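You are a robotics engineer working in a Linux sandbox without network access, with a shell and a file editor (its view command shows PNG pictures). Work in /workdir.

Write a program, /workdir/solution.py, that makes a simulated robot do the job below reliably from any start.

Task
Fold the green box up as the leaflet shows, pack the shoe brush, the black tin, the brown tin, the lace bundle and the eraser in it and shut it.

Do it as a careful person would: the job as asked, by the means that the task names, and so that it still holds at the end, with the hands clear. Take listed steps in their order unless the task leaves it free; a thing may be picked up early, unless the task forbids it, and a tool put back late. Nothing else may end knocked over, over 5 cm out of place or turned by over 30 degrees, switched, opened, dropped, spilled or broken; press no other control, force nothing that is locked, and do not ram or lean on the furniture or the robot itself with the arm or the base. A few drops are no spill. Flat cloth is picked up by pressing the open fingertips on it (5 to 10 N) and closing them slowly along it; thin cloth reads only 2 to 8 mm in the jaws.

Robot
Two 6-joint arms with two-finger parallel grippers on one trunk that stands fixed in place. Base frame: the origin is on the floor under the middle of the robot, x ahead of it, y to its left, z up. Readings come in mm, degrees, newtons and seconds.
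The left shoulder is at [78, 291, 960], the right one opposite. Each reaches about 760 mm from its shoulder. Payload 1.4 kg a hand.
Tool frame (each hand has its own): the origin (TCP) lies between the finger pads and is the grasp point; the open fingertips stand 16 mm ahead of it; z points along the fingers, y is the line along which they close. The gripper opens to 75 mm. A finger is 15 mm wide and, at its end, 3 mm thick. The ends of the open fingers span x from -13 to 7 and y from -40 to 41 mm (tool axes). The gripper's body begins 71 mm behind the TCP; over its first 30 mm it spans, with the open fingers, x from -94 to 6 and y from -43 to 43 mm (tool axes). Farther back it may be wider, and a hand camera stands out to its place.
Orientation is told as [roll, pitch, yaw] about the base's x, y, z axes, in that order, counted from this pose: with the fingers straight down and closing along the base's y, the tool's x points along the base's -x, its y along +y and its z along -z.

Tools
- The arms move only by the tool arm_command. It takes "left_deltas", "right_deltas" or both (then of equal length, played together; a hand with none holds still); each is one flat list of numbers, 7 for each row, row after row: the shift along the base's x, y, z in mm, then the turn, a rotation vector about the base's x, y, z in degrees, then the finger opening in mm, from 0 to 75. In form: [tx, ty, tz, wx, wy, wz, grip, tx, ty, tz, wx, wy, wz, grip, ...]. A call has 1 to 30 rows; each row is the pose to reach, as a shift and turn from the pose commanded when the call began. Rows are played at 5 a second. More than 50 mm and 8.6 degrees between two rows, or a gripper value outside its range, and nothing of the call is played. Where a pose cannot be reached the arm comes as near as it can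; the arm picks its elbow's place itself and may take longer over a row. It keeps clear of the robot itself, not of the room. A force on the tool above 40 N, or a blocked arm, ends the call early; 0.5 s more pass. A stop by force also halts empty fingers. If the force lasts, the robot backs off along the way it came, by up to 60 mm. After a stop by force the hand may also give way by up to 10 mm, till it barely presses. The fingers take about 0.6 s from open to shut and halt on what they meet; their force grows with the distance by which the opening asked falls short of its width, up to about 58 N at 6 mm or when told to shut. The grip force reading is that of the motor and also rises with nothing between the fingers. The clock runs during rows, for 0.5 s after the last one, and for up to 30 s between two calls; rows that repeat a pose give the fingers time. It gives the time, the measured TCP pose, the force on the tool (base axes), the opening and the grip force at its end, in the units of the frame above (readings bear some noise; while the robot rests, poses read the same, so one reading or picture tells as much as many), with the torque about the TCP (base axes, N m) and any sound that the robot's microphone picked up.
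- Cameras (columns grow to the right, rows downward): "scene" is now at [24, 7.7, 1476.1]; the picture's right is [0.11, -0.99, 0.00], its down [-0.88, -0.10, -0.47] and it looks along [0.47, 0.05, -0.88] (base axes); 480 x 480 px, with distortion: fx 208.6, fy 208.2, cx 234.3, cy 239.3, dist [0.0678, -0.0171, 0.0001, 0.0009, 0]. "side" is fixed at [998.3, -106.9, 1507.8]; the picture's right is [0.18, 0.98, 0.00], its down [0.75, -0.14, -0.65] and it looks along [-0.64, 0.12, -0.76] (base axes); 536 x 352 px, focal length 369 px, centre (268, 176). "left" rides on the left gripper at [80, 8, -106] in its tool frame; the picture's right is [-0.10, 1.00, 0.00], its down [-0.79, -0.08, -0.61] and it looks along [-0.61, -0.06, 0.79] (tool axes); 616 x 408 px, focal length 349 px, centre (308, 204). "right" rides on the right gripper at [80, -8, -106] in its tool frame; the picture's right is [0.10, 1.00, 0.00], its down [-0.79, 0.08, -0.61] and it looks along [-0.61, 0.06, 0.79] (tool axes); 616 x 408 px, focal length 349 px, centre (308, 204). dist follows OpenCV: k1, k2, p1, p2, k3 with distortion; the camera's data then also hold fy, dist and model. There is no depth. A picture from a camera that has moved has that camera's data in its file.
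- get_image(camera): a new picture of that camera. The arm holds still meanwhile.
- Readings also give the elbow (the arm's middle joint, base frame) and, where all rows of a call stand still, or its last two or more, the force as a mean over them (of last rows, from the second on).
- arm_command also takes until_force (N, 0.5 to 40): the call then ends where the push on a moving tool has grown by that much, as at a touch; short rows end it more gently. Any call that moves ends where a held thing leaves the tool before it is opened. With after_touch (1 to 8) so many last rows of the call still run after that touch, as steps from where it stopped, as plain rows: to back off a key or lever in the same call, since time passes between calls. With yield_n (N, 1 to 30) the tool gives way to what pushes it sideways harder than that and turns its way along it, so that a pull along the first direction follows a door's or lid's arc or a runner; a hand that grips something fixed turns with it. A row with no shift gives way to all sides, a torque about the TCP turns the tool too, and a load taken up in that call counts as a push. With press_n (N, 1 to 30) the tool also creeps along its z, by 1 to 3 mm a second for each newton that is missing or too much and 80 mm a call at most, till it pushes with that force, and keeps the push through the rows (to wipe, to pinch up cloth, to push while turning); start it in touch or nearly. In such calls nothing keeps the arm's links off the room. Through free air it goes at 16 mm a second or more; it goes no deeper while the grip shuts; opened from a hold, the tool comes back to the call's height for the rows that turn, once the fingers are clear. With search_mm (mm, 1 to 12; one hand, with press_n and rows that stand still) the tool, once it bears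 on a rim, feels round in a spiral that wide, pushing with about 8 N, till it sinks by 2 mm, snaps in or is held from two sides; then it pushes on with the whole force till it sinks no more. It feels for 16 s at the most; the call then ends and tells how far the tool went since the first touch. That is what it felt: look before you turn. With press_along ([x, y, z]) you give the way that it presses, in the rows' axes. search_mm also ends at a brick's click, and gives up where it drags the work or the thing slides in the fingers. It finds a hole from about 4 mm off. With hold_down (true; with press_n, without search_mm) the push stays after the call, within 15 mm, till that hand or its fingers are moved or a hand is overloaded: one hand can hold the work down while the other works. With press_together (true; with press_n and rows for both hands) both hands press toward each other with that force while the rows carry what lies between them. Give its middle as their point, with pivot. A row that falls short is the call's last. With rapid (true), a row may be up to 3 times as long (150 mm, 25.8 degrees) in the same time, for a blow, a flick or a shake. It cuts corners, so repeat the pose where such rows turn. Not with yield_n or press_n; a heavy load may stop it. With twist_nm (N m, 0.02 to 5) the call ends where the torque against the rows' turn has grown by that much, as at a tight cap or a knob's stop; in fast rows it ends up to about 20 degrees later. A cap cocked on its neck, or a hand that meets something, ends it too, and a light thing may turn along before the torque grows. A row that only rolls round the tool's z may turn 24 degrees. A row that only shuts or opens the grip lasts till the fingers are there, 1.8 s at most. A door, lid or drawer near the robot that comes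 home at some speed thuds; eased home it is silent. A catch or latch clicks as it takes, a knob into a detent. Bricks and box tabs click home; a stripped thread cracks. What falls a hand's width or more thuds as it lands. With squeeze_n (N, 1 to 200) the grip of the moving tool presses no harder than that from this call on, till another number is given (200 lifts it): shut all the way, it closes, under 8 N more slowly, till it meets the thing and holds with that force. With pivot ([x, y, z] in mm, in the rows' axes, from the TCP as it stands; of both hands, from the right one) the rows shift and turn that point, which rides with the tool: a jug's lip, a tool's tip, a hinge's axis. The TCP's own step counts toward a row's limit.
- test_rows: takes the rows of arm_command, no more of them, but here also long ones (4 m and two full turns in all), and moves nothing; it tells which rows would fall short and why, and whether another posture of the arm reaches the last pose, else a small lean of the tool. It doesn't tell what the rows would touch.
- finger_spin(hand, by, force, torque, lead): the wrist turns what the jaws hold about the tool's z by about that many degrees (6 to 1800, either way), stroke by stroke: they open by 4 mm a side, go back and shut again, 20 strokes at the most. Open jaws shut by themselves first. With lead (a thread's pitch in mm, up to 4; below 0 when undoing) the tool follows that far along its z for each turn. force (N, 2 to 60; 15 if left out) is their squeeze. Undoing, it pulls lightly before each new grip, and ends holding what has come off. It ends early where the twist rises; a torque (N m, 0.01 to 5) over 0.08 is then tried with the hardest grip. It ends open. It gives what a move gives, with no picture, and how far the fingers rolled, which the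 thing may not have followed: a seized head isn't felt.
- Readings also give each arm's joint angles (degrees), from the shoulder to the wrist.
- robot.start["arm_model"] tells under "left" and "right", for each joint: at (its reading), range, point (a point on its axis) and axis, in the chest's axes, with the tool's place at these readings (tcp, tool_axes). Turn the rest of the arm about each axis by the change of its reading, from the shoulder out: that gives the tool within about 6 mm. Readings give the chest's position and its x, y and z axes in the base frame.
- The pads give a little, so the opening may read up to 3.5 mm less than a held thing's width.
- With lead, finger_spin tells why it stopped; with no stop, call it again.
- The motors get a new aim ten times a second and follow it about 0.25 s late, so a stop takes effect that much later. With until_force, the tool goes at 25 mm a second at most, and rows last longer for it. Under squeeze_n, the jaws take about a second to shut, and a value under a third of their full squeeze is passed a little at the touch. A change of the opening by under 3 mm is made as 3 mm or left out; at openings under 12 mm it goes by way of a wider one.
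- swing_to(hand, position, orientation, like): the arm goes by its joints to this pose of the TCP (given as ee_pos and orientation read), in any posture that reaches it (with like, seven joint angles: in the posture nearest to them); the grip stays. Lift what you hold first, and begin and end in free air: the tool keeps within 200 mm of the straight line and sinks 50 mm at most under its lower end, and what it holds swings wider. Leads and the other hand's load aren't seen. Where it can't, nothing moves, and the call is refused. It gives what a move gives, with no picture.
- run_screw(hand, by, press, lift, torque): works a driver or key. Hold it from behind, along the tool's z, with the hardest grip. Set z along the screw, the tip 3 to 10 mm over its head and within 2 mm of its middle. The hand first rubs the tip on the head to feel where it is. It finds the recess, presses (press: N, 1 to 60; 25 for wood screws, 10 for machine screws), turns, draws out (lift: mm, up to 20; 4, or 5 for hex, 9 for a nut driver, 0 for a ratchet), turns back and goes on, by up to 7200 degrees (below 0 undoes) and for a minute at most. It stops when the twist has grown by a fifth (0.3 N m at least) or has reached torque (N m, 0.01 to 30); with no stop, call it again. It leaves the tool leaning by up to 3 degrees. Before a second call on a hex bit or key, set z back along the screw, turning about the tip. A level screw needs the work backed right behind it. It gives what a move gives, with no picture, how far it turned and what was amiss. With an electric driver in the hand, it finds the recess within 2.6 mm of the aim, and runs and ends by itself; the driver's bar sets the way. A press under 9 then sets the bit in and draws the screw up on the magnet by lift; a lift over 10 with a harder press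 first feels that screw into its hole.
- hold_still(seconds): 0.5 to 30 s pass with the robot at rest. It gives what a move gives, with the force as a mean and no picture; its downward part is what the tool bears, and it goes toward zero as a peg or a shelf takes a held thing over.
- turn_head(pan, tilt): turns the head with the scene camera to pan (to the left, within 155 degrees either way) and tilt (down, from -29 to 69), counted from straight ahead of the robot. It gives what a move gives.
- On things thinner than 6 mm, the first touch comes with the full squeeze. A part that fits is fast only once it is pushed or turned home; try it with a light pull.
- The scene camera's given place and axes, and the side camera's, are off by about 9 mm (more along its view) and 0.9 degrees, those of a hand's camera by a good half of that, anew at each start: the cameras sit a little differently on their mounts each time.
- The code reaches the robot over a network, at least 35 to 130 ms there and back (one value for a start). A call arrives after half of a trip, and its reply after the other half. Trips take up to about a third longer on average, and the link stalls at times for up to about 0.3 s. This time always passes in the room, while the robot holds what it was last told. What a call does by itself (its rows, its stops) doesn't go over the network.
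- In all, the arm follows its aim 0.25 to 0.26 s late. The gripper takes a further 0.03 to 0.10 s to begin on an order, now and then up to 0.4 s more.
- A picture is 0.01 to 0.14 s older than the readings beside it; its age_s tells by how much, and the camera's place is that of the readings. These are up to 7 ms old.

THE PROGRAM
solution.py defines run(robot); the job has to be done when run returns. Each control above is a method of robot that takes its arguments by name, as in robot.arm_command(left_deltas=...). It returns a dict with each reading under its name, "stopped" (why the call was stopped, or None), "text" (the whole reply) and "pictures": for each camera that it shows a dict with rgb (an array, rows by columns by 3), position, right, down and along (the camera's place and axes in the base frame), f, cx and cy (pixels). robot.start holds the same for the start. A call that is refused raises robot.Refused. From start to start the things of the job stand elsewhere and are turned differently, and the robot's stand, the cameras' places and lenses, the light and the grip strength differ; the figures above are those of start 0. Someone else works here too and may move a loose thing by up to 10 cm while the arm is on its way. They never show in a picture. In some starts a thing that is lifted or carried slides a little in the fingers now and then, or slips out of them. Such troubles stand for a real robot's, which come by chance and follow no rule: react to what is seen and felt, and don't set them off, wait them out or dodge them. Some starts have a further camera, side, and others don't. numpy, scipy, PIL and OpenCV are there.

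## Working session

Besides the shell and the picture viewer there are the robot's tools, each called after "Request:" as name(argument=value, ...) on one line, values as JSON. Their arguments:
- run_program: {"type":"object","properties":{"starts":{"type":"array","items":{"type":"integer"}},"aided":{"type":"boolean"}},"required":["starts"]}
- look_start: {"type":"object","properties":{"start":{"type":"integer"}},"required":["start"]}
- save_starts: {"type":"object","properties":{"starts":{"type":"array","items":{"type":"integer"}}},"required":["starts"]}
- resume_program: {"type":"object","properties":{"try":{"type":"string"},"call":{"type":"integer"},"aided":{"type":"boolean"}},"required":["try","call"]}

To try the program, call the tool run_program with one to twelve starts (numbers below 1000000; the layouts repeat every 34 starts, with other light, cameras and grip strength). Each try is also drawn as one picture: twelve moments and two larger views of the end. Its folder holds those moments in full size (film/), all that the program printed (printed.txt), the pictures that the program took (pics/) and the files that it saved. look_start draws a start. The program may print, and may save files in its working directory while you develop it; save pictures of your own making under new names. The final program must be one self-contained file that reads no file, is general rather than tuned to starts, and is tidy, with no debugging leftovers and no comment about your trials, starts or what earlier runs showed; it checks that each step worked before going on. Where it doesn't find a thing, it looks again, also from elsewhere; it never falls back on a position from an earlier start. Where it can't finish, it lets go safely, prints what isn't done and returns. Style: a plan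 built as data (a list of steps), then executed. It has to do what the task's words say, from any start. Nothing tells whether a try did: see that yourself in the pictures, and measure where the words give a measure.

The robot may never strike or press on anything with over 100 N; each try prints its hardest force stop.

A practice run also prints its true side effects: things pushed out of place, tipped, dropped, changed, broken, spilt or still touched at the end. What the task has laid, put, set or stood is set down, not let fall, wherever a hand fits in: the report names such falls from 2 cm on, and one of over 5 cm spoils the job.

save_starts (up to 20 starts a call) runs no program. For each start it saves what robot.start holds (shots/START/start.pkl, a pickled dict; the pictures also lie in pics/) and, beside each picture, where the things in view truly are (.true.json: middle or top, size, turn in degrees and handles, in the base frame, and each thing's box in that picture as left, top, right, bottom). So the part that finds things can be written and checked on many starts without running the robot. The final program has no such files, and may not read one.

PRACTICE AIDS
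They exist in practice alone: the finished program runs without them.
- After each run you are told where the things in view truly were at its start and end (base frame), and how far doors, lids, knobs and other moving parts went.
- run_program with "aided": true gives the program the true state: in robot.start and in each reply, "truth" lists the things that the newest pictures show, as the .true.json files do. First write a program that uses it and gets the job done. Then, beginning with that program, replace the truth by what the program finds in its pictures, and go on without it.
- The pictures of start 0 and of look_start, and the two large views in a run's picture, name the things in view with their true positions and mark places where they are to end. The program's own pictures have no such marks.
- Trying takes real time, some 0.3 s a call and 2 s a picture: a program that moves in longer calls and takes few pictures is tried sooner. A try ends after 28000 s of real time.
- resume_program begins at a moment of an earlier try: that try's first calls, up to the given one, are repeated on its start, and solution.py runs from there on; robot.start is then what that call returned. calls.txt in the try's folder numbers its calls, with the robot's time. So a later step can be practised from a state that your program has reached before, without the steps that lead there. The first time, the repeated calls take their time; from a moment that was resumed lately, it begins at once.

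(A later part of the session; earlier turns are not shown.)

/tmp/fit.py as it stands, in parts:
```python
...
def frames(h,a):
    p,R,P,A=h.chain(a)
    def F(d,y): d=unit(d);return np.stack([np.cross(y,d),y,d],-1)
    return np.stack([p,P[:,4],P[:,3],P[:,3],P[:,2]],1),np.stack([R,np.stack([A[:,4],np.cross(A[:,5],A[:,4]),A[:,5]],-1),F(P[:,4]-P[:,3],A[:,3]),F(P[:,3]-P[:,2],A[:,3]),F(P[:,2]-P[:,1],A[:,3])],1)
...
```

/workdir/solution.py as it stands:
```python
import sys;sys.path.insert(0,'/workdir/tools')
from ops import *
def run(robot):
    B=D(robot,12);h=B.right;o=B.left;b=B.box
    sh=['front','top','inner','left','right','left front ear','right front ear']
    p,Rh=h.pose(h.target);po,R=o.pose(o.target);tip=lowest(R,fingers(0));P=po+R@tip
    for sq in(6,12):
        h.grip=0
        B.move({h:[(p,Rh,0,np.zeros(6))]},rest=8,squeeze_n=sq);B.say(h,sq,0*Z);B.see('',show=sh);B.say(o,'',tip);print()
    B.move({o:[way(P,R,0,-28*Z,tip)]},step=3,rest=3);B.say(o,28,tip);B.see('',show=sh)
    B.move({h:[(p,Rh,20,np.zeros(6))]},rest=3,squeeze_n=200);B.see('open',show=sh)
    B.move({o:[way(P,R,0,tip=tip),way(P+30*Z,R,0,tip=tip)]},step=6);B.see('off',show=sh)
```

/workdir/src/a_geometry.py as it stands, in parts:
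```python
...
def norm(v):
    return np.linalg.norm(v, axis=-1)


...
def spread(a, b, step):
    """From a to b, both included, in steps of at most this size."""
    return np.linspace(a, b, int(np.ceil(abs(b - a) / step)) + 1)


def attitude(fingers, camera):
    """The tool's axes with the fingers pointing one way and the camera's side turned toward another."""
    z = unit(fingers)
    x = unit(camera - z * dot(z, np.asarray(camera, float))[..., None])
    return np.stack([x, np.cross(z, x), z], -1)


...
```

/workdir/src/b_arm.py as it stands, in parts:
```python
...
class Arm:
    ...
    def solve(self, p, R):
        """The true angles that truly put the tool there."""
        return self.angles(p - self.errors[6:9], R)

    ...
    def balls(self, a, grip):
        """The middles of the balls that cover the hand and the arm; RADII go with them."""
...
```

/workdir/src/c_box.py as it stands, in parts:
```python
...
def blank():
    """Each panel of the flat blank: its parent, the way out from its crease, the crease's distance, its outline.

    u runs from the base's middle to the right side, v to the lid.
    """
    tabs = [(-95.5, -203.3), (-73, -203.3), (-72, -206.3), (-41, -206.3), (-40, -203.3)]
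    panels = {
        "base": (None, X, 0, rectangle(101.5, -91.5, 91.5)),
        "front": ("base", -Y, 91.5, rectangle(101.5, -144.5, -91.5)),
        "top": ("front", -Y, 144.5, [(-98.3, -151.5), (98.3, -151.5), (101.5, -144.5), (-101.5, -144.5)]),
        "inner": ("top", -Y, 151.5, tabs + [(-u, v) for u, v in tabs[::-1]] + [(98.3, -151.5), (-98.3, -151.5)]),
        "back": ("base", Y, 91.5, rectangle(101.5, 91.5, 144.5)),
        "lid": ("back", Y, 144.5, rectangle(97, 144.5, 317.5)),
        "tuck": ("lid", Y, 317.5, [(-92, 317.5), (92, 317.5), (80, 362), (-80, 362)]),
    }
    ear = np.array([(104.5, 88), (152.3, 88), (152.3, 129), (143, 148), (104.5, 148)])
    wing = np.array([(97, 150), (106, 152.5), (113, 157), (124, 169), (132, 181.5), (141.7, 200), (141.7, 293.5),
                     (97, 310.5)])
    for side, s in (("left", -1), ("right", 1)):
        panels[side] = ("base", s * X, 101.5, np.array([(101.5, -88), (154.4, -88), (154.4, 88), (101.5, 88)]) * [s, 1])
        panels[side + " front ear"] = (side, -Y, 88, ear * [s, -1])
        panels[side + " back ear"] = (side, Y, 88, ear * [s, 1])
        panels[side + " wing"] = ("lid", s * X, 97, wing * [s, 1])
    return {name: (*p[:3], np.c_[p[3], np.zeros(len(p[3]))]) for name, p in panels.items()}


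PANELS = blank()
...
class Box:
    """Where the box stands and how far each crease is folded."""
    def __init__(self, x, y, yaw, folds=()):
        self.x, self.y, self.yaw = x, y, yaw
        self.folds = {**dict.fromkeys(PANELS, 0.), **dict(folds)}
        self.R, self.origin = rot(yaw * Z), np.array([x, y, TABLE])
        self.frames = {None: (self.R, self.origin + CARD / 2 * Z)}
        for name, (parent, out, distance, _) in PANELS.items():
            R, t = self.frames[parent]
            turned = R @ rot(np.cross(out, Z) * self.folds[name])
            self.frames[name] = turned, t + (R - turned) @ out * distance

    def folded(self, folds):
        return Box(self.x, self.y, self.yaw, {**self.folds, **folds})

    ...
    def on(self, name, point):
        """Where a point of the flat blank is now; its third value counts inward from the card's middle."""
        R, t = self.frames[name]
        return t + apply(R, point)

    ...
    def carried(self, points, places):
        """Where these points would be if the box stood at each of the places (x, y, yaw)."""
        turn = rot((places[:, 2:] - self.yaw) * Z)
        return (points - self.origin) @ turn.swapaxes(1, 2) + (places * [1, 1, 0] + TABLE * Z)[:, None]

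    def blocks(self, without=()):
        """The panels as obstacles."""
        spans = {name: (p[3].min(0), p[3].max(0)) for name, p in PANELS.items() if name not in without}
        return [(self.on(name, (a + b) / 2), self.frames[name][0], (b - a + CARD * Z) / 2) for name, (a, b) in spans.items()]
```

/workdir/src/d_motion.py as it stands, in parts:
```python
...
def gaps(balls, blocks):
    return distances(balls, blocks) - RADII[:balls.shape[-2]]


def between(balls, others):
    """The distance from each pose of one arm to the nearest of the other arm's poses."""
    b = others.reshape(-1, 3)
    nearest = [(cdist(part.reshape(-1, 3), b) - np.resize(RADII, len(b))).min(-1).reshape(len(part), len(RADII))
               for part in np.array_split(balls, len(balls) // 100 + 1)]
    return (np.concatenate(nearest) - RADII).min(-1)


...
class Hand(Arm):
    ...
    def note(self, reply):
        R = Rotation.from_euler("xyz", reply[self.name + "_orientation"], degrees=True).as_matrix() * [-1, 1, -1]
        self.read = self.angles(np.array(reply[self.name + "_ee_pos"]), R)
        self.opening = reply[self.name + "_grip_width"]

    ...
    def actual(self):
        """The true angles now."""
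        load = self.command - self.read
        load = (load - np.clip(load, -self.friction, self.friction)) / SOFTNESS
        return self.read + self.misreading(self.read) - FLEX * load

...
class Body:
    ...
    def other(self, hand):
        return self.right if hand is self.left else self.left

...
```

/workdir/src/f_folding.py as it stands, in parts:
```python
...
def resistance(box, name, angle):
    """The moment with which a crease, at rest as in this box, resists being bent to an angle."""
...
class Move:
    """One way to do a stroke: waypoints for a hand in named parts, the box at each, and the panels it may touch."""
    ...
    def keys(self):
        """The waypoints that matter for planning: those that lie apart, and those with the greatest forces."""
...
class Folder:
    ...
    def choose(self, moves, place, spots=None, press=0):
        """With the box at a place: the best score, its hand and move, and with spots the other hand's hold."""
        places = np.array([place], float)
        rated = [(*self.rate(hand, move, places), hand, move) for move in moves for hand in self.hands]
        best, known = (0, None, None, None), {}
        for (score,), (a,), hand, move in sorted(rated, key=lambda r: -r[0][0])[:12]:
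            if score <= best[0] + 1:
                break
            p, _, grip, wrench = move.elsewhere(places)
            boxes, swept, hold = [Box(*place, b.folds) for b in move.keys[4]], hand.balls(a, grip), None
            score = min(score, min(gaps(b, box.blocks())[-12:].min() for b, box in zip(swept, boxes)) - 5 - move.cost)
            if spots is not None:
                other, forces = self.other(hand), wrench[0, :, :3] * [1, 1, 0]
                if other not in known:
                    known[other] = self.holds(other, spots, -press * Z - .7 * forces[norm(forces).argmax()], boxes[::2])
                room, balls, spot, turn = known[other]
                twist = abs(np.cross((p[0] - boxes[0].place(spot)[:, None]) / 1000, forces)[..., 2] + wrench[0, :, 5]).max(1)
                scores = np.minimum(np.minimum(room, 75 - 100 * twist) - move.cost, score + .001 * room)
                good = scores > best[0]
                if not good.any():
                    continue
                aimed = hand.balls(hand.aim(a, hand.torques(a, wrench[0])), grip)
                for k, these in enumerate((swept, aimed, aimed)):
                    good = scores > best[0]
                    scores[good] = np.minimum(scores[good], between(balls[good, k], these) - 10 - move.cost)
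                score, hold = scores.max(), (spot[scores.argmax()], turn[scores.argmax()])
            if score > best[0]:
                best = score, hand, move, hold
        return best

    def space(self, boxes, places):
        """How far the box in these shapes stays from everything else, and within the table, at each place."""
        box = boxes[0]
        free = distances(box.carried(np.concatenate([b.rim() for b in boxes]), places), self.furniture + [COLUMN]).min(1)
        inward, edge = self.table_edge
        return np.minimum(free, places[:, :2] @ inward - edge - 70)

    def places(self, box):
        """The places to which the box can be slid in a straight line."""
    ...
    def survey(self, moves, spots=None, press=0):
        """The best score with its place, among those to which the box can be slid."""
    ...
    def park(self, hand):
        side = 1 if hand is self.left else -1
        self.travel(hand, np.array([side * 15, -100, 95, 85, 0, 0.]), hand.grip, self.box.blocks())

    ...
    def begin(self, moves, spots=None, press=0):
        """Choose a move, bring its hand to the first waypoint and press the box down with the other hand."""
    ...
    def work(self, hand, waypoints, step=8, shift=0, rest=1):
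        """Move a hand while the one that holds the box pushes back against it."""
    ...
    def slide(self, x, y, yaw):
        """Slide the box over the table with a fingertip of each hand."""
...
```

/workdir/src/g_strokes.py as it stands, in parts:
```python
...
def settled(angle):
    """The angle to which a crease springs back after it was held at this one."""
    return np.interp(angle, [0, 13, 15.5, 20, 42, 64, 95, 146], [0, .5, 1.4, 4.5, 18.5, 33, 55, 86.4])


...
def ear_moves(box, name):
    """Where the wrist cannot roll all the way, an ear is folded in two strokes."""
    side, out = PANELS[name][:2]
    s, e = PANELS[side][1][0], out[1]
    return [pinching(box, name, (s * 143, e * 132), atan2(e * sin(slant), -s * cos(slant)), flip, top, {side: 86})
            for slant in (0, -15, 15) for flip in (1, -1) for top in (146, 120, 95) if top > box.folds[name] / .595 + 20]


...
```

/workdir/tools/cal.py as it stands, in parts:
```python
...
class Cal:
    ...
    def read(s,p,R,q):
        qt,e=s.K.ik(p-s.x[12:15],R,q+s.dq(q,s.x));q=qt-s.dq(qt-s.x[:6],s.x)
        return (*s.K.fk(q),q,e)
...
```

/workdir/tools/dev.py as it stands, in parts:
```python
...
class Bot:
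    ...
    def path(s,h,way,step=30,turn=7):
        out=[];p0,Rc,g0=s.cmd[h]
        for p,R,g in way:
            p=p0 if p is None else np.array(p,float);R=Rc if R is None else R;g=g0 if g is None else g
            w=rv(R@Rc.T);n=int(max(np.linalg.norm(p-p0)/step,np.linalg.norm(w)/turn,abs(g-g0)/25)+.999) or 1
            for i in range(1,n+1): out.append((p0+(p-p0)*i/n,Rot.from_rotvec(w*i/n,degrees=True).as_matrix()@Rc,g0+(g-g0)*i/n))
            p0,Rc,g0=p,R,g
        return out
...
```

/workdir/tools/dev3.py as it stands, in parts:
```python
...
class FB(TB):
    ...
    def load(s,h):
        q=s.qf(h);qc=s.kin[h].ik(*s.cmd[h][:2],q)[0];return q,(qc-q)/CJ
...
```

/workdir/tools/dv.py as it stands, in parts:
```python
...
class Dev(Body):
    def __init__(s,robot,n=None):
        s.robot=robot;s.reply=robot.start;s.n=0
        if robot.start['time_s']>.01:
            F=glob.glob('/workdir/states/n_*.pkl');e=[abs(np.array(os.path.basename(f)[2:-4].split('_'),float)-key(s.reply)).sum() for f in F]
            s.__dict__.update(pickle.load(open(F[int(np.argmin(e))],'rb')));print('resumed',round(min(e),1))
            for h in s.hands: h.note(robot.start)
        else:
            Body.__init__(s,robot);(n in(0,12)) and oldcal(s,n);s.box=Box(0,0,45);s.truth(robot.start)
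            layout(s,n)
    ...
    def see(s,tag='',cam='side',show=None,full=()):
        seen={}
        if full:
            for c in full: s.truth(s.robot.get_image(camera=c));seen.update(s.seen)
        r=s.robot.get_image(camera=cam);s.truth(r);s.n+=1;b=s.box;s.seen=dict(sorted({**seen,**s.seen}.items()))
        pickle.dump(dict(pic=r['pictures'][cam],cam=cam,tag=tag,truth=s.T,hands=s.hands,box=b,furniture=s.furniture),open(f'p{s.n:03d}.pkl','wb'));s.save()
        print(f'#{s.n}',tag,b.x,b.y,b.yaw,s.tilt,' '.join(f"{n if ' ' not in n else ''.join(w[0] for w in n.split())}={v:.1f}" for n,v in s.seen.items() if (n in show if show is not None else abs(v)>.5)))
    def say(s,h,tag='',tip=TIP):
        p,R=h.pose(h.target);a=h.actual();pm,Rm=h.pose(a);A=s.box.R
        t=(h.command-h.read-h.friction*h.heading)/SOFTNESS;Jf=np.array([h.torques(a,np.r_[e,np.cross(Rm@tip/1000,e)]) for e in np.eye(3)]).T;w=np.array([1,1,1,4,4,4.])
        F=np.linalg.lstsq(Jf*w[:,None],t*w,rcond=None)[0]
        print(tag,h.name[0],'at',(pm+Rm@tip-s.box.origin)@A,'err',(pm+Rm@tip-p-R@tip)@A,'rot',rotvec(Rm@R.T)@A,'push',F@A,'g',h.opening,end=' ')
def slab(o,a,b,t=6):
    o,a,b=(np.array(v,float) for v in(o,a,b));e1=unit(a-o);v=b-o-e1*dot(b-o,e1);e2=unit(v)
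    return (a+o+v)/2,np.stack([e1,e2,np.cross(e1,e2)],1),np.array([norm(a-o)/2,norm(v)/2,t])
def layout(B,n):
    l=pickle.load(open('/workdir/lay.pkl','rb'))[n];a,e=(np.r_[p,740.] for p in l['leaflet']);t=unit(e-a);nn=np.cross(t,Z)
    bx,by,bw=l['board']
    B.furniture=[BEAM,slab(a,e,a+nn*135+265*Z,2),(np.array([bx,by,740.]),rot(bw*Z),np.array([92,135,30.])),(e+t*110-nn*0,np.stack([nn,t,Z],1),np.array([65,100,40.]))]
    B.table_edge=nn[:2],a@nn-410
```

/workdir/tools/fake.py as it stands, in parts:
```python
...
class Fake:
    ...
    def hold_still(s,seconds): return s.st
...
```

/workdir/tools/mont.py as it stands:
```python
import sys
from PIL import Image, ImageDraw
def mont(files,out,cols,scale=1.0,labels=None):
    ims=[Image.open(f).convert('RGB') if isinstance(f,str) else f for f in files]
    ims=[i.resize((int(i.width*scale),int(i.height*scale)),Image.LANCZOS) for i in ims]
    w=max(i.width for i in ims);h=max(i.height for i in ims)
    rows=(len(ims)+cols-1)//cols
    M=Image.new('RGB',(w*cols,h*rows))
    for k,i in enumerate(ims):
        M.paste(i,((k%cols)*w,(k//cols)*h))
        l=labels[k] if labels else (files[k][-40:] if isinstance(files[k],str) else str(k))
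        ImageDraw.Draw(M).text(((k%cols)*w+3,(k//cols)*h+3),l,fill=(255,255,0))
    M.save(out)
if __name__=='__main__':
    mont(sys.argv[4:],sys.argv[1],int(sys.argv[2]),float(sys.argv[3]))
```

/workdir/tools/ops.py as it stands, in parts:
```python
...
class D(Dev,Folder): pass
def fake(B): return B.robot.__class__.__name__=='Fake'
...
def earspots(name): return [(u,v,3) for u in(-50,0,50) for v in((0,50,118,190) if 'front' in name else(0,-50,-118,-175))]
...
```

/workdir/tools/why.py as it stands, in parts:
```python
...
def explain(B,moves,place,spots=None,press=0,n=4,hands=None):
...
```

Request:
resume_program(try="057_start12", call=268, aided=true)

```text
start 12: the program ran to its end; ended at 568 s after 10 calls; force stops 0; side effects: none; picture: runs/058_start12/film.png
truly, at the start (base frame, mm): green box middle [339.0, 81.0, 741.0], turned 39.0 degrees; shoe brush middle [586.0, -159.0, 760.0], turned -49.0 degrees; green box inside top [338.0, 82.0, 743.0], turned 39.0 degrees; black tin middle [628.0, -63.0, 759.0], turned -49.0 degrees; brown tin middle [687.0, -131.0, 759.0], turned -49.0 degrees; lace bundle middle [484.0, -194.0, 758.0], turned -49.0 degrees; eraser middle [548.0, -268.0, 759.0], turned -49.0 degrees; green box left side middle [239.0, 0.0, 741.0], turned to 0.0 degrees (shut 90.0, open 0.0); green box back wall middle [264.0, 173.0, 741.0], turned to -0.0 degrees (shut 90.0, open 0.0); green box left back ear middle [165.0, 92.0, 741.0], turned to 0.0 degrees (shut 90.0, open 0.0); green box left front ear middle [313.0, -91.0, 741.0], turned to -0.0 degrees (shut 90.0, open 0.0); green box front wall middle [413.0, -11.0, 741.0], turned to -0.0 degrees (shut 90.0, open 0.0); green box right side middle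 [438.0, 161.0, 741.0], turned to 0.0 degrees (shut 90.0, open 0.0); green box right back ear middle [364.0, 253.0, 741.0], turned to 0.0 degrees (shut 90.0, open 0.0); green box lid middle [193.0, 261.0, 741.0], turned to 0.0 degrees (shut 90.0, open 0.0); green box wall top middle [432.0, -34.0, 741.0], turned to -0.0 degrees (shut 90.0, open 0.0)
truly, at the end (base frame, mm): green box middle [346.0, 108.0, 742.0], turned 47.0 degrees; shoe brush middle [586.0, -159.0, 760.0], turned -49.0 degrees; green box inside top [345.0, 109.0, 743.0], turned 47.0 degrees; black tin middle [628.0, -63.0, 759.0], turned -49.0 degrees; brown tin middle [687.0, -131.0, 759.0], turned -49.0 degrees; lace bundle middle [484.0, -194.0, 758.0], turned -49.0 degrees; eraser middle [548.0, -268.0, 759.0], turned -49.0 degrees; green box left front ear middle [361.0, -6.0, 768.0], turned to 89.6 degrees (shut 90.0, open 0.0); green box front wall middle [413.0, 45.0, 768.0], turned to 89.5 degrees (shut 90.0, open 0.0); green box inner wall middle [408.0, 50.0, 769.0], turned to 91.4 degrees (shut 90.0, open 0.0); green box wall top middle [411.0, 47.0, 795.0], turned to 87.9 degrees (shut 90.0, open 0.0); green box left side middle [277.0, 33.0, 768.0], turned to 89.2 degrees (shut 90.0, open 0.0); green box right side middle [415.0, 182.0, 768.0], turned to 89.2 degrees (shut 90.0, open 0.0); green box right back ear middle [329.0, 222.0, 768.0], turned to 86.0 degrees (shut 90.0, open 0.0); green box left back ear middle [190.0, 113.0, 768.0], turned to -1.0 degrees (shut 90.0, open 0.0); green box back wall middle [259.0, 188.0, 742.0], turned to -0.1 degrees (shut 90.0, open 0.0)
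truly, parts that move: green box left side turns from 90 (shut) to 0 (open) degrees: 0 at the start, 0 to 89.2 on the way, 89.2 at the end; green box back wall turns from 90 (shut) to 0 (open) degrees: -0 at the start, -0.3 to 0.1 on the way, -0.1 at the end; green box left back ear turns from 90 (shut) to 0 (open) degrees: 0 at the start, -1 to 0 on the way, -1 at the end; green box left front ear turns from 90 (shut) to 0 (open) degrees: -0 at the start, -0 to 90 on the way, 89.6 at the end; green box front wall turns from 90 (shut) to 0 (open) degrees: -0 at the start, -0 to 90.5 on the way, 89.5 at the end; green box right side turns from 90 (shut) to 0 (open) degrees: 0 at the start, 0 to 89.2 on the way, 89.2 at the end; green box right back ear turns from 90 (shut) to 0 (open) degrees: 0 at the start, 0 to 86.1 on the way, 86 at the end; green box lid turns from 90 (shut) to 0 (open) degrees: 0 at the start, 0 to 0 on the way, 0 at the end
resumed 0.2
6 r at [-66.7 -87.7  31.4] err [-1.3 -1.1 -0.6] rot [ 0.1 -0.   0.2] push [-0.1  0.1  0.2] g 8.7 #1  346.0 108.0 47.0 (0, 742.0) front=90.0 inner=109.1 left=88.4 lfe=89.6 right=88.4 top=71.0
 l at [ 85.  -86.9  54.7] err [ 5.   0.1 -1.3] rot [-1.9 -1.2 -0.6] push [ -0.7   0.5 -20.8] g 0.0 
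12 r at [-67.5 -88.4  31.4] err [-1.3 -1.1 -0.6] rot [ 0.1 -0.   0.2] push [-0.1  0.1  0.2] g 8.7 #2  346.0 108.0 47.0 (0, 742.0) front=90.0 inner=109.1 left=88.4 lfe=89.6 right=88.4 top=71.1
 l at [ 85.  -86.9  54.7] err [ 5.   0.1 -1.3] rot [-1.9 -1.2 -0.6] push [ -0.7   0.5 -20.8] g 0.0 
28 l at [ 84.5 -85.   52.1] err [ 4.5  2.  -3.9] rot [-1.6 -1.  -0.6] push [ -0.6   0.4 -26.1] g 0.0 #3  346.0 108.0 47.0 (0, 742.0) front=90.0 inner=108.9 left=88.4 lfe=89.6 right=88.4 top=71.2
   !! ['heard: click, click']
#4 open 346.0 108.0 47.0 (0, 742.0) front=90.0 inner=92.0 left=89.1 lfe=89.6 right=89.1 top=88.5
#5 off 346.0 108.0 47.0 (0, 742.0) front=89.5 inner=91.4 left=89.2 lfe=89.6 right=89.2 top=87.9
```

```bash
cd /workdir; cat tools/map.py tools/lay.py; python3 - <<'EOF'
import pickle,numpy as np
np.set_printoptions(precision=0,suppress=True)
L=pickle.load(open('lay.pkl','rb'))
for n in range(34):
    l=L[n];print(n,{k:np.round(np.array(v,float)).ravel() for k,v in l.items() if k in('box','board','leaflet')}) if n in(0,12,5,8,14,27) else 0
print(L[0].keys())
EOF
```

```text
import sys,time,warnings;sys.path.insert(0,'/workdir/tools');warnings.simplefilter('ignore')
from ops import *
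from fake import Fake
B=D(Fake(12),12);B.furniture=[BEAM]
for h in B.hands: h.errors*=0
def show(moves,spots,press,yaws=(15,30,45,60,75),xs=range(480,279,-40),ys=range(200,-81,-40)):
    t=time.time();print('x\\y ',' | '.join(' '.join(f'{y:3d}'[-3:] if y>-100 else '-xx' for y in ys) for _ in yaws),yaws)
    for x in xs:
        row=[]
        for yaw in yaws:
            r=[B.choose(moves,(x,y,yaw),spots,press) for y in ys]
            row.append(' '.join(f'{s:2.0f}'+h.name[0] if h else '  .' for s,h,*_ in r))
        print(x,'',' | '.join(row))
    print('t',round(time.time()-t))
import sys,json,glob,pickle;sys.path.insert(0,'/workdir/tools')
from geo import *
from mont import *
L=[];T=[];out={}
for s in range(34):
    Tr={}
    for f in glob.glob(f'shots/{s}/pics/*.true.json'): Tr.update({x['name']:x for x in json.load(open(f))['things']})
    c=load(f'shots/{s}/pics/000_side');k=4.
    xs=np.arange(900,-50,-k);ys=np.arange(750,-550,-k)
    G=np.stack([*np.meshgrid(xs,ys,indexing='ij'),np.full((len(xs),len(ys)),741.)],-1)
    q=proj(c,G).astype(np.float32);im=cv2.remap(c['rgb'],q[...,0],q[...,1],cv2.INTER_LINEAR)
    P=lambda p:(int((750-p[1])/k),int((900-p[0])/k))
    f=im.astype(float)+1;b=Tr['green box'];ctr=np.array(b['centre'][:2])
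    wood=(f[...,0]/f[...,2]>1.3)&(f[...,0]>f[...,1])&(f[...,0]/f[...,1]<1.5);lv=np.percentile(f[...,1][wood],70)
    white=((f.max(2)/f.min(2)<1.3)&(f[...,1]>lv*.95)).astype(np.uint8)
    dirn=np.array([.7,.7]) if s!=14 else np.array([1,0.])
    white&=((G[...,:2]-ctr)@dirn>120)
    white=cv2.morphologyEx(white,cv2.MORPH_OPEN,np.ones((2,2)))
    n,lab,st,_=cv2.connectedComponentsWithStats(white);m=lab==1+st[1:,4].argmax()
    pts=G[m][:,:2].astype(np.float32);h=cv2.approxPolyDP(cv2.convexHull(pts),7,True)[:,0]
    best=None
    for a,e in zip(h,np.roll(h,-1,0)):
        t=(e-a)/np.linalg.norm(e-a);nn=np.array([-t[1],t[0]]);nn*=np.sign(nn@(pts.mean(0)-a))
        if nn@dirn>.8 and (best is None or np.linalg.norm(e-a)>np.linalg.norm(best[1]-best[0])): best=(a,e) if a[1]<e[1] else (e,a)
    a,e=best;ln=np.linalg.norm(e-a);e=a+(e-a)/ln*max(400,ln)
    br=Tr['shoe brush'];y=np.radians(br['yaw']);A=np.array([[np.cos(y),-np.sin(y)],[np.sin(y),np.cos(y)]])
    bd=np.array(br['centre'][:2])+np.array([(-92,-135),(92,-135),(92,135),(-92,135)])@A.T
    im=(255*(im/255)**.7).astype(np.uint8);cv2.line(im,P(a),P(e),(255,0,0),1);cv2.polylines(im,[np.array([P(p) for p in bd])],True,(255,0,0),1)
    t=(e-a)/np.linalg.norm(e-a);nn=np.array([t[1],-t[0]]);cv2.line(im,P(a-nn*415),P(e-nn*415),(0,0,255),1)
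    out[s]=dict(box=(*ctr,b['yaw']),leaflet=(a,e),board=(*br['centre'][:2],br['yaw']))
    print(s,a.round(),e.round(),round(ln),round(np.degrees(np.arctan2(nn[1],nn[0]))),round(a@nn))
    L.append(Image.fromarray(im));T.append(str(s))
mont(L,'v/a.png',6,1,T);pickle.dump(out,open('lay.pkl','wb'))
0 {'box': array([334., 229.,  37.]), 'leaflet': array([688., 158., 400., 450.]), 'board': array([620., -55., -33.])}
5 {'box': array([292., 162.,  47.]), 'leaflet': array([576., 138., 268., 430.]), 'board': array([493., -93., -44.])}
8 {'box': array([257., 241.,  38.]), 'leaflet': array([564., 238., 284., 542.]), 'board': array([519.,  -1., 142.])}
12 {'box': array([339.,  81.,  39.]), 'leaflet': array([676.,  74., 400., 390.]), 'board': array([ 586., -159.,  -49.])}
14 {'box': array([450., -56.,   8.]), 'leaflet': array([ 684., -326.,  700.,   98.]), 'board': array([ 464., -441., -104.])}
27 {'box': array([357., 279.,  64.]), 'leaflet': array([628., 306., 384., 630.]), 'board': array([596.,  60., -39.])}
dict_keys(['box', 'leaflet', 'board'])
```

```bash
cd /workdir; cat > tools/plot.py <<'EOF'
from ops import *
from fake import Fake
from mont import mont
from PIL import Image
Dev.save=lambda s:0
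def topview(n,boxes,k=4.,pts=()):
    B=D(Fake(n),n);im=np.full((260,300,3),255,np.uint8);P=lambda p:np.c_[(700-p[:,1])/k,(900-p[:,0])/k].astype(np.int32)
    for m,A,h in B.furniture+[COLUMN]:
        c=m+(np.array(list(itertools.product((-1,1),repeat=3)))*h)@A.T;cv2.fillConvexPoly(im,cv2.convexHull(P(c)),(200,200,200))
    nn,e=B.table_edge;t=np.array([-nn[1],nn[0]]);cv2.polylines(im,[P(np.array([nn*e-900*t,nn*e+900*t]))],False,(0,0,255))
    for b,col in zip([B.box]+boxes,[(150,220,150),(255,0,0),(0,0,0),(200,0,200)]*5):
        for name,p in PANELS.items(): cv2.polylines(im,[P(b.on(name,p[3]))],True,col)
    for p in [(60,300),(60,-300),*pts]: cv2.circle(im,tuple(P(np.array([p]))[0].tolist()),3,(0,0,0),-1)
    return Image.fromarray(im)
TRAY={n:90 for n in PANELS if n not in('base','back','lid','tuck','left wing','right wing')}
EOF
cat > /tmp/a.py <<'EOF'
import sys;sys.path.insert(0,'/workdir/tools')
from plot import *
L=[];T=[]
for n in range(34):
    B=D(Fake(n),n);b=B.box.folded(TRAY);here=np.array([b.x,b.y,b.yaw])
    grid=here+np.mgrid[-60:241:12,-240:181:12,-90:61:6].reshape(3,-1).T
    grid=grid[np.concatenate([B.space([b],g) for g in np.array_split(grid,20)])>5]
    sc=np.concatenate([B.space([b.folded({'back':a}) for a in (0,8,14,18,24,32,45,60,90)],g) for g in np.array_split(grid,40)])
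    eff=norm((grid-here)*[1,1,2]);i=(np.minimum(sc,20)-eff/100).argmax();print(n,round(sc.max()),round(sc[i]),(grid[i]-here).round(),end=' | ')
    if n in(0,2,5,7,8,10,12,13,20,26,30,33): L.append(topview(n,[Box(*grid[i],TRAY)]));T.append(str(n))
mont(L,'/workdir/v/a.png',4,1,T)
EOF
time python3 /tmp/a.py
```

```text
0 20 20 [  36. -204.  -30.] | 1 19 19 [192. -12.  60.] | 2 8 8 [228.  84.  54.] | 3 22 20 [132. -60. -42.] | 4 28 24 [108. -96. -12.] | 5 8 8 [168. 180. -90.] | 6 6 6 [240. 144. -84.] | 7 5 5 [240. 132. -90.] | 8 6 6 [240. 168. -84.] | 9 1 0 [24.  0. 24.] | 10 7 7 [228.  60.  60.] | 11 24 20 [ 72. -84. -66.] | 12 19 19 [   0. -108.  -36.] | 13 10 10 [240.  36.  36.] | 14 86 73 [0. 0. 0.] | 15 8 8 [  24. -216.  -36.] | 16 28 20 [ 96. -60. -30.] | 17 7 7 [  24. -156.  -18.] | 18 8 8 [228. 180. -78.] | 19 15 15 [  12. -156.  -30.] | 20 8 8 [216. 156. -84.] | 21 16 16 [156. -96.  -6.] | 22 23 21 [  24. -108.  -24.] | 23 20 20 [156. -60. -30.] | 24 6 6 [228.  48.  60.] | 25 20 20 [   0. -144.  -48.] | 26 9 9 [204.  24.  54.] | 27 21 21 [132. -12. -18.] | 28 23 23 [144. -36.   0.] | 29 3 3 [216.  72. -90.] | 30 10 10 [228.  24.  54.] | 31 26 22 [ 72. -48. -12.] | 32 11 11 [ -12. -168.  -54.] | 33 4 4 [  36. -144.  -90.] | 
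real	0m57.628s
user	0m50.823s
sys	0m6.727s
```

View /workdir/v/a.png

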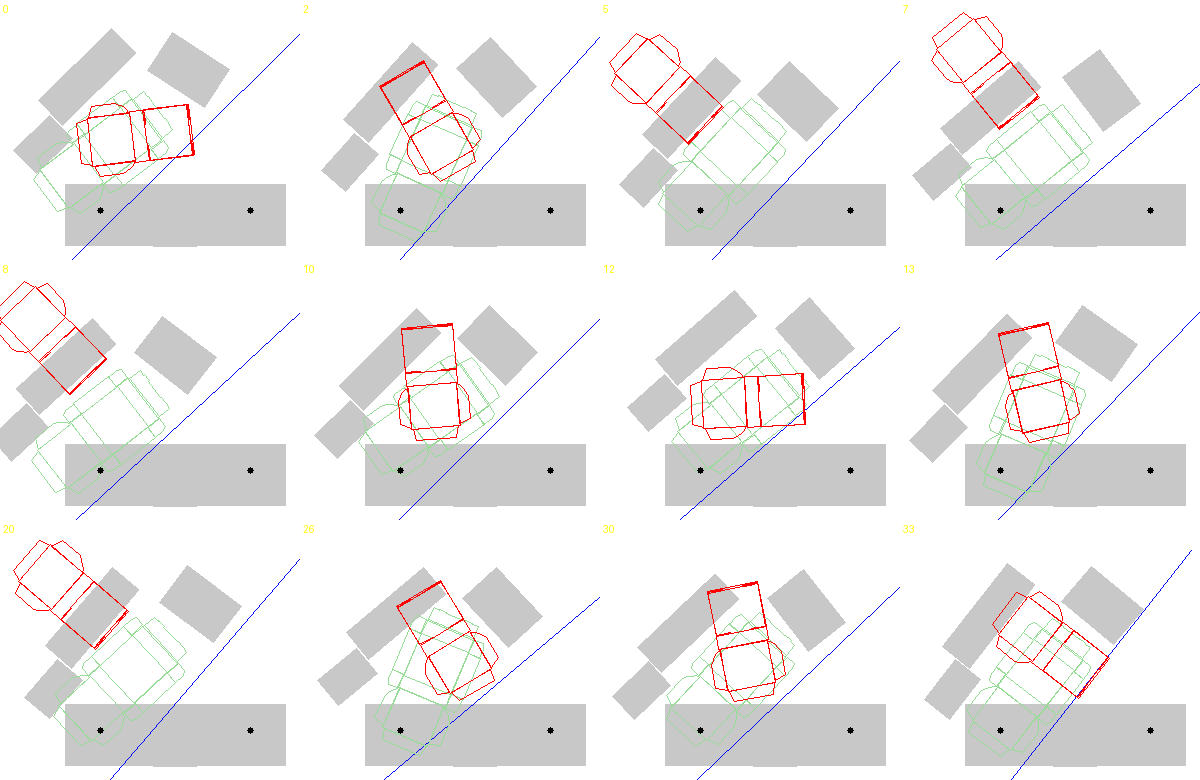

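```bash
cd /workdir; python3 - <<'EOF'
import re
def sub(f,a,b,n=1):
    s=open(f).read();assert a in s,(f,a);open(f,'w').write(s.replace(a,b) if n==0 else s.replace(a,b,n))
f='src/c_box.py'
sub(f,'"base": (None, X, 0,','"base": (None, -Y, -91.5,')
sub(f,'''    u runs from the base's middle to the right side, v to the lid.
''','''    u runs from the base's middle to the right side, v to the lid. Folding the base tips the box onto its back.
''')
sub(f,"        self.x, self.y, self.yaw = x, y, yaw\n","        self.x, self.y, self.yaw = self.where = np.array([x, y, yaw], float)\n")
f='src/f_folding.py'
sub(f,"boxes, swept, hold = [Box(*place, b.folds) for b in move.keys[4]], hand.balls(a, grip), None",
 "boxes = [Box(*(b.where + place - move.boxes[0].where), b.folds) for b in move.keys[4]]\n            swept, hold = hand.balls(a, grip), None")
sub(f,"        return np.minimum(free, places[:, :2] @ inward - edge - 70)",
"        return np.minimum(free, box.carried(box.on('base', [(0, 0, 0)]), places)[:, 0, :2] @ inward - edge - 70)".replace("'",'"'))
open('src/g_strokes.py','a').write('''

def carrying(boxes, side, v, slant, flip):
    """The fingers pinch a side wall and lead the box through these places and shapes."""
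    s = PANELS[side][1][0]
    heading, spot = np.array([-s * cos(slant), sin(slant), 0]), np.array([s * 128, v, 0])
    relative = attitude(heading, flip * np.cross(Z, heading))
    move = Move([side], 0, (side, v, slant, flip))

    def add(part, now, grip, back=0):
        tipped = np.clip(now.folds["base"] / 20, 0, 1) * (now.folds["base"] + 4 > now.folds["back"])
        moment = tipped * resistance(boxes[0], "back", now.folds["back"])
        p = now.on(side, spot - back * heading) + 2 * Z * (part == "carry")
        move.add(part, now, p, now.frames[side][0] @ relative, grip, -2.5 * moment * Z, 0 * Z, -moment * now.R[:, 0])

    add("near", boxes[0], 30, 65)
    add("meet", boxes[0], 30)
    add("shut", boxes[0], 0)
    top = np.argmax([box.folds["base"] for box in boxes])
    for i, box in enumerate(boxes):
        add("carry", box, 0)
    move.parts["there"], move.parts["back"] = move.parts["carry"][:top + 1], move.parts["carry"][top:]
    add("open", boxes[-1], 25)
    add("away", boxes[-1], 25, 65)
    return move


def tipped(box):
    """The shapes in which the tray is tipped onto its back wall and set down again, and how far along each is."""
    rest = settled(90) - 3
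    up = [(box.folded({"base": a, "back": min(a, 90), "lid": max(a - 90, 0)}), (a / 100) ** 1.3) for a in spread(0, 100, 10)]
    down = [(box.folded({"base": a, "back": max(a, rest)}), 1 + max(1 - a / rest, 0)) for a in spread(88, 0, 8)]
    return up + down
''')
s=open('tools/dv.py').read()
s=s.replace("slab(a,e,a+nn*135+265*Z,2)","thick(slab(a,e,a+nn*135+265*Z,60),nn)").replace("def layout(","def thick(b,nn): return b[0]+b[1][:,2]*np.sign(b[1][:,2]@nn)*58,b[1],b[2]\ndef layout(")
s=s.replace("            for h in s.hands: h.note(robot.start)\n","            for h in s.hands: h.note(robot.start)\n            s.box=Box(s.box.x,s.box.y,s.box.yaw,s.box.folds);layout(s,n)\n")
open('tools/dv.py','w').write(s)
open('tools/ops.py','a').write('''
def grips(boxes,slants=(-30,-15,0,15,30),vs=(-45,0,35)):
    return [carrying(boxes,w,v,sl,f) for w in('left','right') if boxes[0].folds[w]>70 for v in vs for sl in slants for f in(1,-1)]
def line(box,place):
    ch=np.array(place)-box.where;return [Box(*(box.where+ch*t),box.folds) for t in np.linspace(0,1,int(max(norm(ch[:2])/25,abs(ch[2])/6))+2)]
def carry(B,moves,show=()):
    h,m=B.begin(moves);o=B.other(h)
    if between(h.balls(h.solve(*m.keys[:2]),30.),o.balls(o.actual(),o.opening)[None]).min()<25 or min(gaps(o.balls(o.actual(),o.opening),b.blocks()).min() for b in m.keys[4])<25: B.park(o)
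    B.work(h,m.parts['meet'],12);B.work(h,m.parts['shut'],rest=4);B.say(h,'shut',0*Z);B.see('shut',show=show)
    W=m.parts['there']
    if len(W)>1:
        for w in(W[:4],W[4:8],W[8:]): B.work(h,w,12);B.say(h,'',0*Z);B.see('tip',show=show)
        B.robot.hold_still(seconds=8)
    W=m.parts['back']
    for w in (W[:7],W[7:]) if len(W)>9 else (W,): B.work(h,w,12);B.say(h,'',0*Z);B.see('back',show=show)
    B.work(h,m.parts['open'],rest=3);B.work(h,m.parts['away'],12);B.see('end',show=show)
    if fake(B): B.box=m.boxes[-1]
def goto(B,make,spots,press,need=15):
    b=B.box;M=make(b);sc=B.choose(M,b.where,spots,press)[0]
    if sc<need:
        s2,pl=B.survey(M,spots,press);print('  survey',round(sc),'->',round(s2),pl)
        if s2>sc+3:
            if max(b.folds['left'],b.folds['right'])>70: carry(B,grips(line(b,pl)))
            else: B.slide(*pl);(fake(B) or B.see('slid',show=[]))
def tip_paths(B,n=4000):
    box=B.box;shapes=tipped(box);rnd=np.random.default_rng(0)
    def along(P1,P2,t): return box.where+(P1-box.where)*min(t,1)+(P2-P1)*max(t-1,0)
    def clear(P1,P2):
        free=np.full(len(P1),99.)
        for k in [len(shapes)-1,10,18,20,*range(2,len(shapes))]:
            b,t=shapes[k];ok=free>0;free[ok]=np.minimum(free[ok],B.space([b],along(P1[ok],P2[ok],t))+25*max(.3-t,0)/.3)
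        return free
    grid=box.where+rnd.uniform([-100,-330,-95],[220,200,30],(n,3))
    ends=grid[B.space([shapes[-1][0]],grid)>8];mids=grid[B.space([shapes[k][0] for k in(10,18)],grid)>5]
    P1,P2=mids[rnd.integers(len(mids),size=n//2)],ends[rnd.integers(len(ends),size=n//2)]
    def score(P1,P2): return np.minimum(clear(P1,P2),25)-(norm((P1-box.where)*[1,1,2])+norm((P2-P1)*[1,1,2]))/60
    for sd in(14,8,5):
        i=np.argsort(-score(P1,P2))[:20].repeat(15);j=(np.arange(300)%15>0)[:,None]*sd*np.array([1,1,.4])
        P1,P2=P1[i]+rnd.normal(size=(300,3))*j,P2[i]+rnd.normal(size=(300,3))*j
    i=score(P1,P2).argmax();print('  tip',clear(P1,P2)[i].round(),box.where,P1[i],P2[i])
    return [Box(*along(P1[i],P2[i],t),b.folds) for b,t in shapes]
''')
EOF
cat > /tmp/a.py <<'EOF'
import sys,time,warnings;sys.path.insert(0,'/workdir/tools');warnings.simplefilter('ignore')
from plot import *
L=[];T=[]
for n in (0,2,5,7,8,10,12,13,20,26,30,33):
    B=D(Fake(n),n);B.box=B.box.folded({**TRAY,'left back ear':0});t=time.time();nm='left back ear'
    s,pl=B.survey(ear_moves(B.box,nm),earspots(nm),14);print(n,'ear',round(s),pl,round(time.time()-t),end='')
    if pl is None: pl=B.box.where
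    B.box=Box(*pl,TRAY);t=time.time();P=tip_paths(B);t1=time.time()
    sc,h,m,_=B.choose(grips(P,(15,30,45)),B.box.where);print('    ',round(sc),h and h.name,m and m.note,round(t1-t),round(time.time()-t1))
    L.append(topview(n,[P[0],P[10],P[-1]]));T.append(str(n))
mont(L,'/workdir/v/a.png',4,1,T)
EOF
time python3 /tmp/a.py
```

```text
0 ear 20 [364.  34.   2.] 5  tip 25.0 [364.  34.   2.] [380.7   3.7  16.4] [385.   58.7  -1.6]
     0 None None 3 0
2 ear 16 [449. 119.  66.] 3  tip 26.0 [449. 119.  66.] [532.1  16.1  50.2] [442.7  93.8  38.9]
     0 None None 3 0
5 ear 0 None 1  tip 0.0 [292. 162.  47.] [269.   13.1   5.9] [302.3  43.3 -19.3]
     0 None None 1 0
7 ear 7 [428.  88.  49.] 1  tip 19.0 [428.  88.  49.] [ 327.  -123.8    2.3] [325.3  79.9  -7.7]
     0 None None 2 0
8 ear 0 None 1  tip 8.0 [257. 241.  38.] [433.1  42.3  29.6] [303.  153.7  -9.3]
     0 None None 2 0
10 ear 16 [437. 109.  65.] 3  tip 26.0 [437. 109.  65.] [340.5 -67.4   3.8] [325.8  63.3 -13. ]
     0 None None 3 0
12 ear 16 [444.  36.  64.] 5  tip 26.0 [444.  36.  64.] [472.7 -22.3  36.5] [460.1  43.9  30.2]
     0 None None 3 0
13 ear 16 [434. 105.  67.] 2  tip 27.0 [434. 105.  67.] [354.8 -46.8   8.9] [331.   30.8 -13.3]
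     0 None None 3 0
20 ear 15 [438. 106.  68.] 2  tip 25.0 [438. 106.  68.] [369.5 -67.   11.3] [337.2  54.4  -5. ]
     0 None None 3 0
26 ear 16 [429.  95.  67.] 2  tip 25.0 [429.  95.  67.] [356.  -71.6   6. ] [330.7  56.4  -3.1]
     0 None None 3 0
30 ear 11 [435.  99.  62.] 2  tip 26.0 [435.  99.  62.] [344.3 -78.3   7.2] [328.2  61.5 -10. ]
     0 None None 3 0
33 ear 14 [437. 125.  72.] 2  tip 26.0 [437. 125.  72.] [415.2 -58.1  18.6] [325.4  55.9  -5.1]
     0 None None 3 0
real	1m5.680s
user	0m55.051s
sys	0m10.710s
```

```bash
cd /workdir; cat > /tmp/a.py <<'EOF'
import sys,time,warnings;sys.path.insert(0,'/workdir/tools');warnings.simplefilter('ignore')
from plot import *
for n,pl in ((12,(444,36,64)),(0,(364,34,2)),(20,(438,106,68))):
    B=D(Fake(n),n);B.box=Box(*pl,TRAY);P=tip_paths(B)
    M=grips(P,(0,15,30,45));print([round(m.fit) for m in M[:24]])
    explain(B,M,B.box.where,n=6)
EOF
time python3 /tmp/a.py
```

```text
  tip 26.0 [444.  36.  64.] [472.7 -22.3  36.5] [460.1  43.9  30.2]
[0, 27, 0, 24, 0, 24, 0, 2, -12, -13, 0, 6, 0, 24, 0, 27, -12, -26, -12, -13, -3, -2, -13, 7]
r ('left', 35, 45, -1) -62 room=-62 raim=-56 beam=17 baim=23 furn=-1 fit=7 J6 
r ('left', 35, 30, 1) -105 room=-100 raim=-105 beam=30 furn=17 fit=-3 J6 
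l ('right', 35, 0, -1) -140 room=-125 raim=-140 furn=27 fit=-12 J4 
l ('right', 35, 15, 1) -178 room=-176 raim=-178 furn=27 fit=-13 J6 
l ('left', 0, 15, -1) -186 room=-184 raim=-186 beam=-52 baim=-42 fit=6 J6 
l ('left', 35, 15, -1) -186 room=-184 raim=-186 beam=-50 baim=-39 fit=-13 J6 
  tip 25.0 [364.  34.   2.] [380.7   3.7  16.4] [385.   58.7  -1.6]
[0, 27, 0, 24, 0, 24, 0, 2, -12, -13, 0, 6, 0, 24, 0, 27, -12, -26, -12, -13, -3, -2, -13, 7]
l ('left', 0, 30, 1) -21 room=-12 raim=-21 beam=13 baim=22 fit=0 J4 
l ('left', 35, 30, 1) -23 room=-12 raim=-7 beam=-23 baim=-13 fit=-3 J4 
l ('left', 35, 45, 1) -74 room=-65 raim=-74 beam=20 baim=25 fit=-13 J4 
l ('left', -45, 15, 1) -81 room=-81 raim=-76 beam=-5 baim=4 fit=0 J4 
l ('left', 35, 30, -1) -101 room=-100 raim=-101 beam=-53 baim=-43 fit=-2 J6 
l ('left', 0, 30, -1) -108 room=-107 raim=-108 beam=-53 baim=-43 fit=24 J6 
  tip 25.0 [438. 106.  68.] [369.5 -67.   11.3] [337.2  54.4  -5. ]
[0, 27, 0, 24, 0, 24, 0, 2, -12, -13, 0, 6, 0, 24, 0, 27, -12, -26, -12, -13, -3, -2, -13, 7]
l ('right', 35, 15, -1) -12 room=1 raim=-0 furn=10 fit=-12 J4 
l ('right', -45, 0, -1) -110 room=-108 raim=-110 furn=2 fit=0 J4 
l ('right', 0, 0, -1) -118 room=-116 raim=-118 furn=14 fit=-12 J4 
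l ('right', 35, 0, -1) -121 room=-120 raim=-121 furn=24 fit=-12 J4 
l ('right', 35, 15, 1) -160 room=-160 raim=-160 fit=-13 J6 
l ('right', 0, 15, 1) -162 room=-162 raim=-162 furn=29 fit=6 J6 
real	0m11.589s
user	0m9.727s
sys	0m2.016s
```

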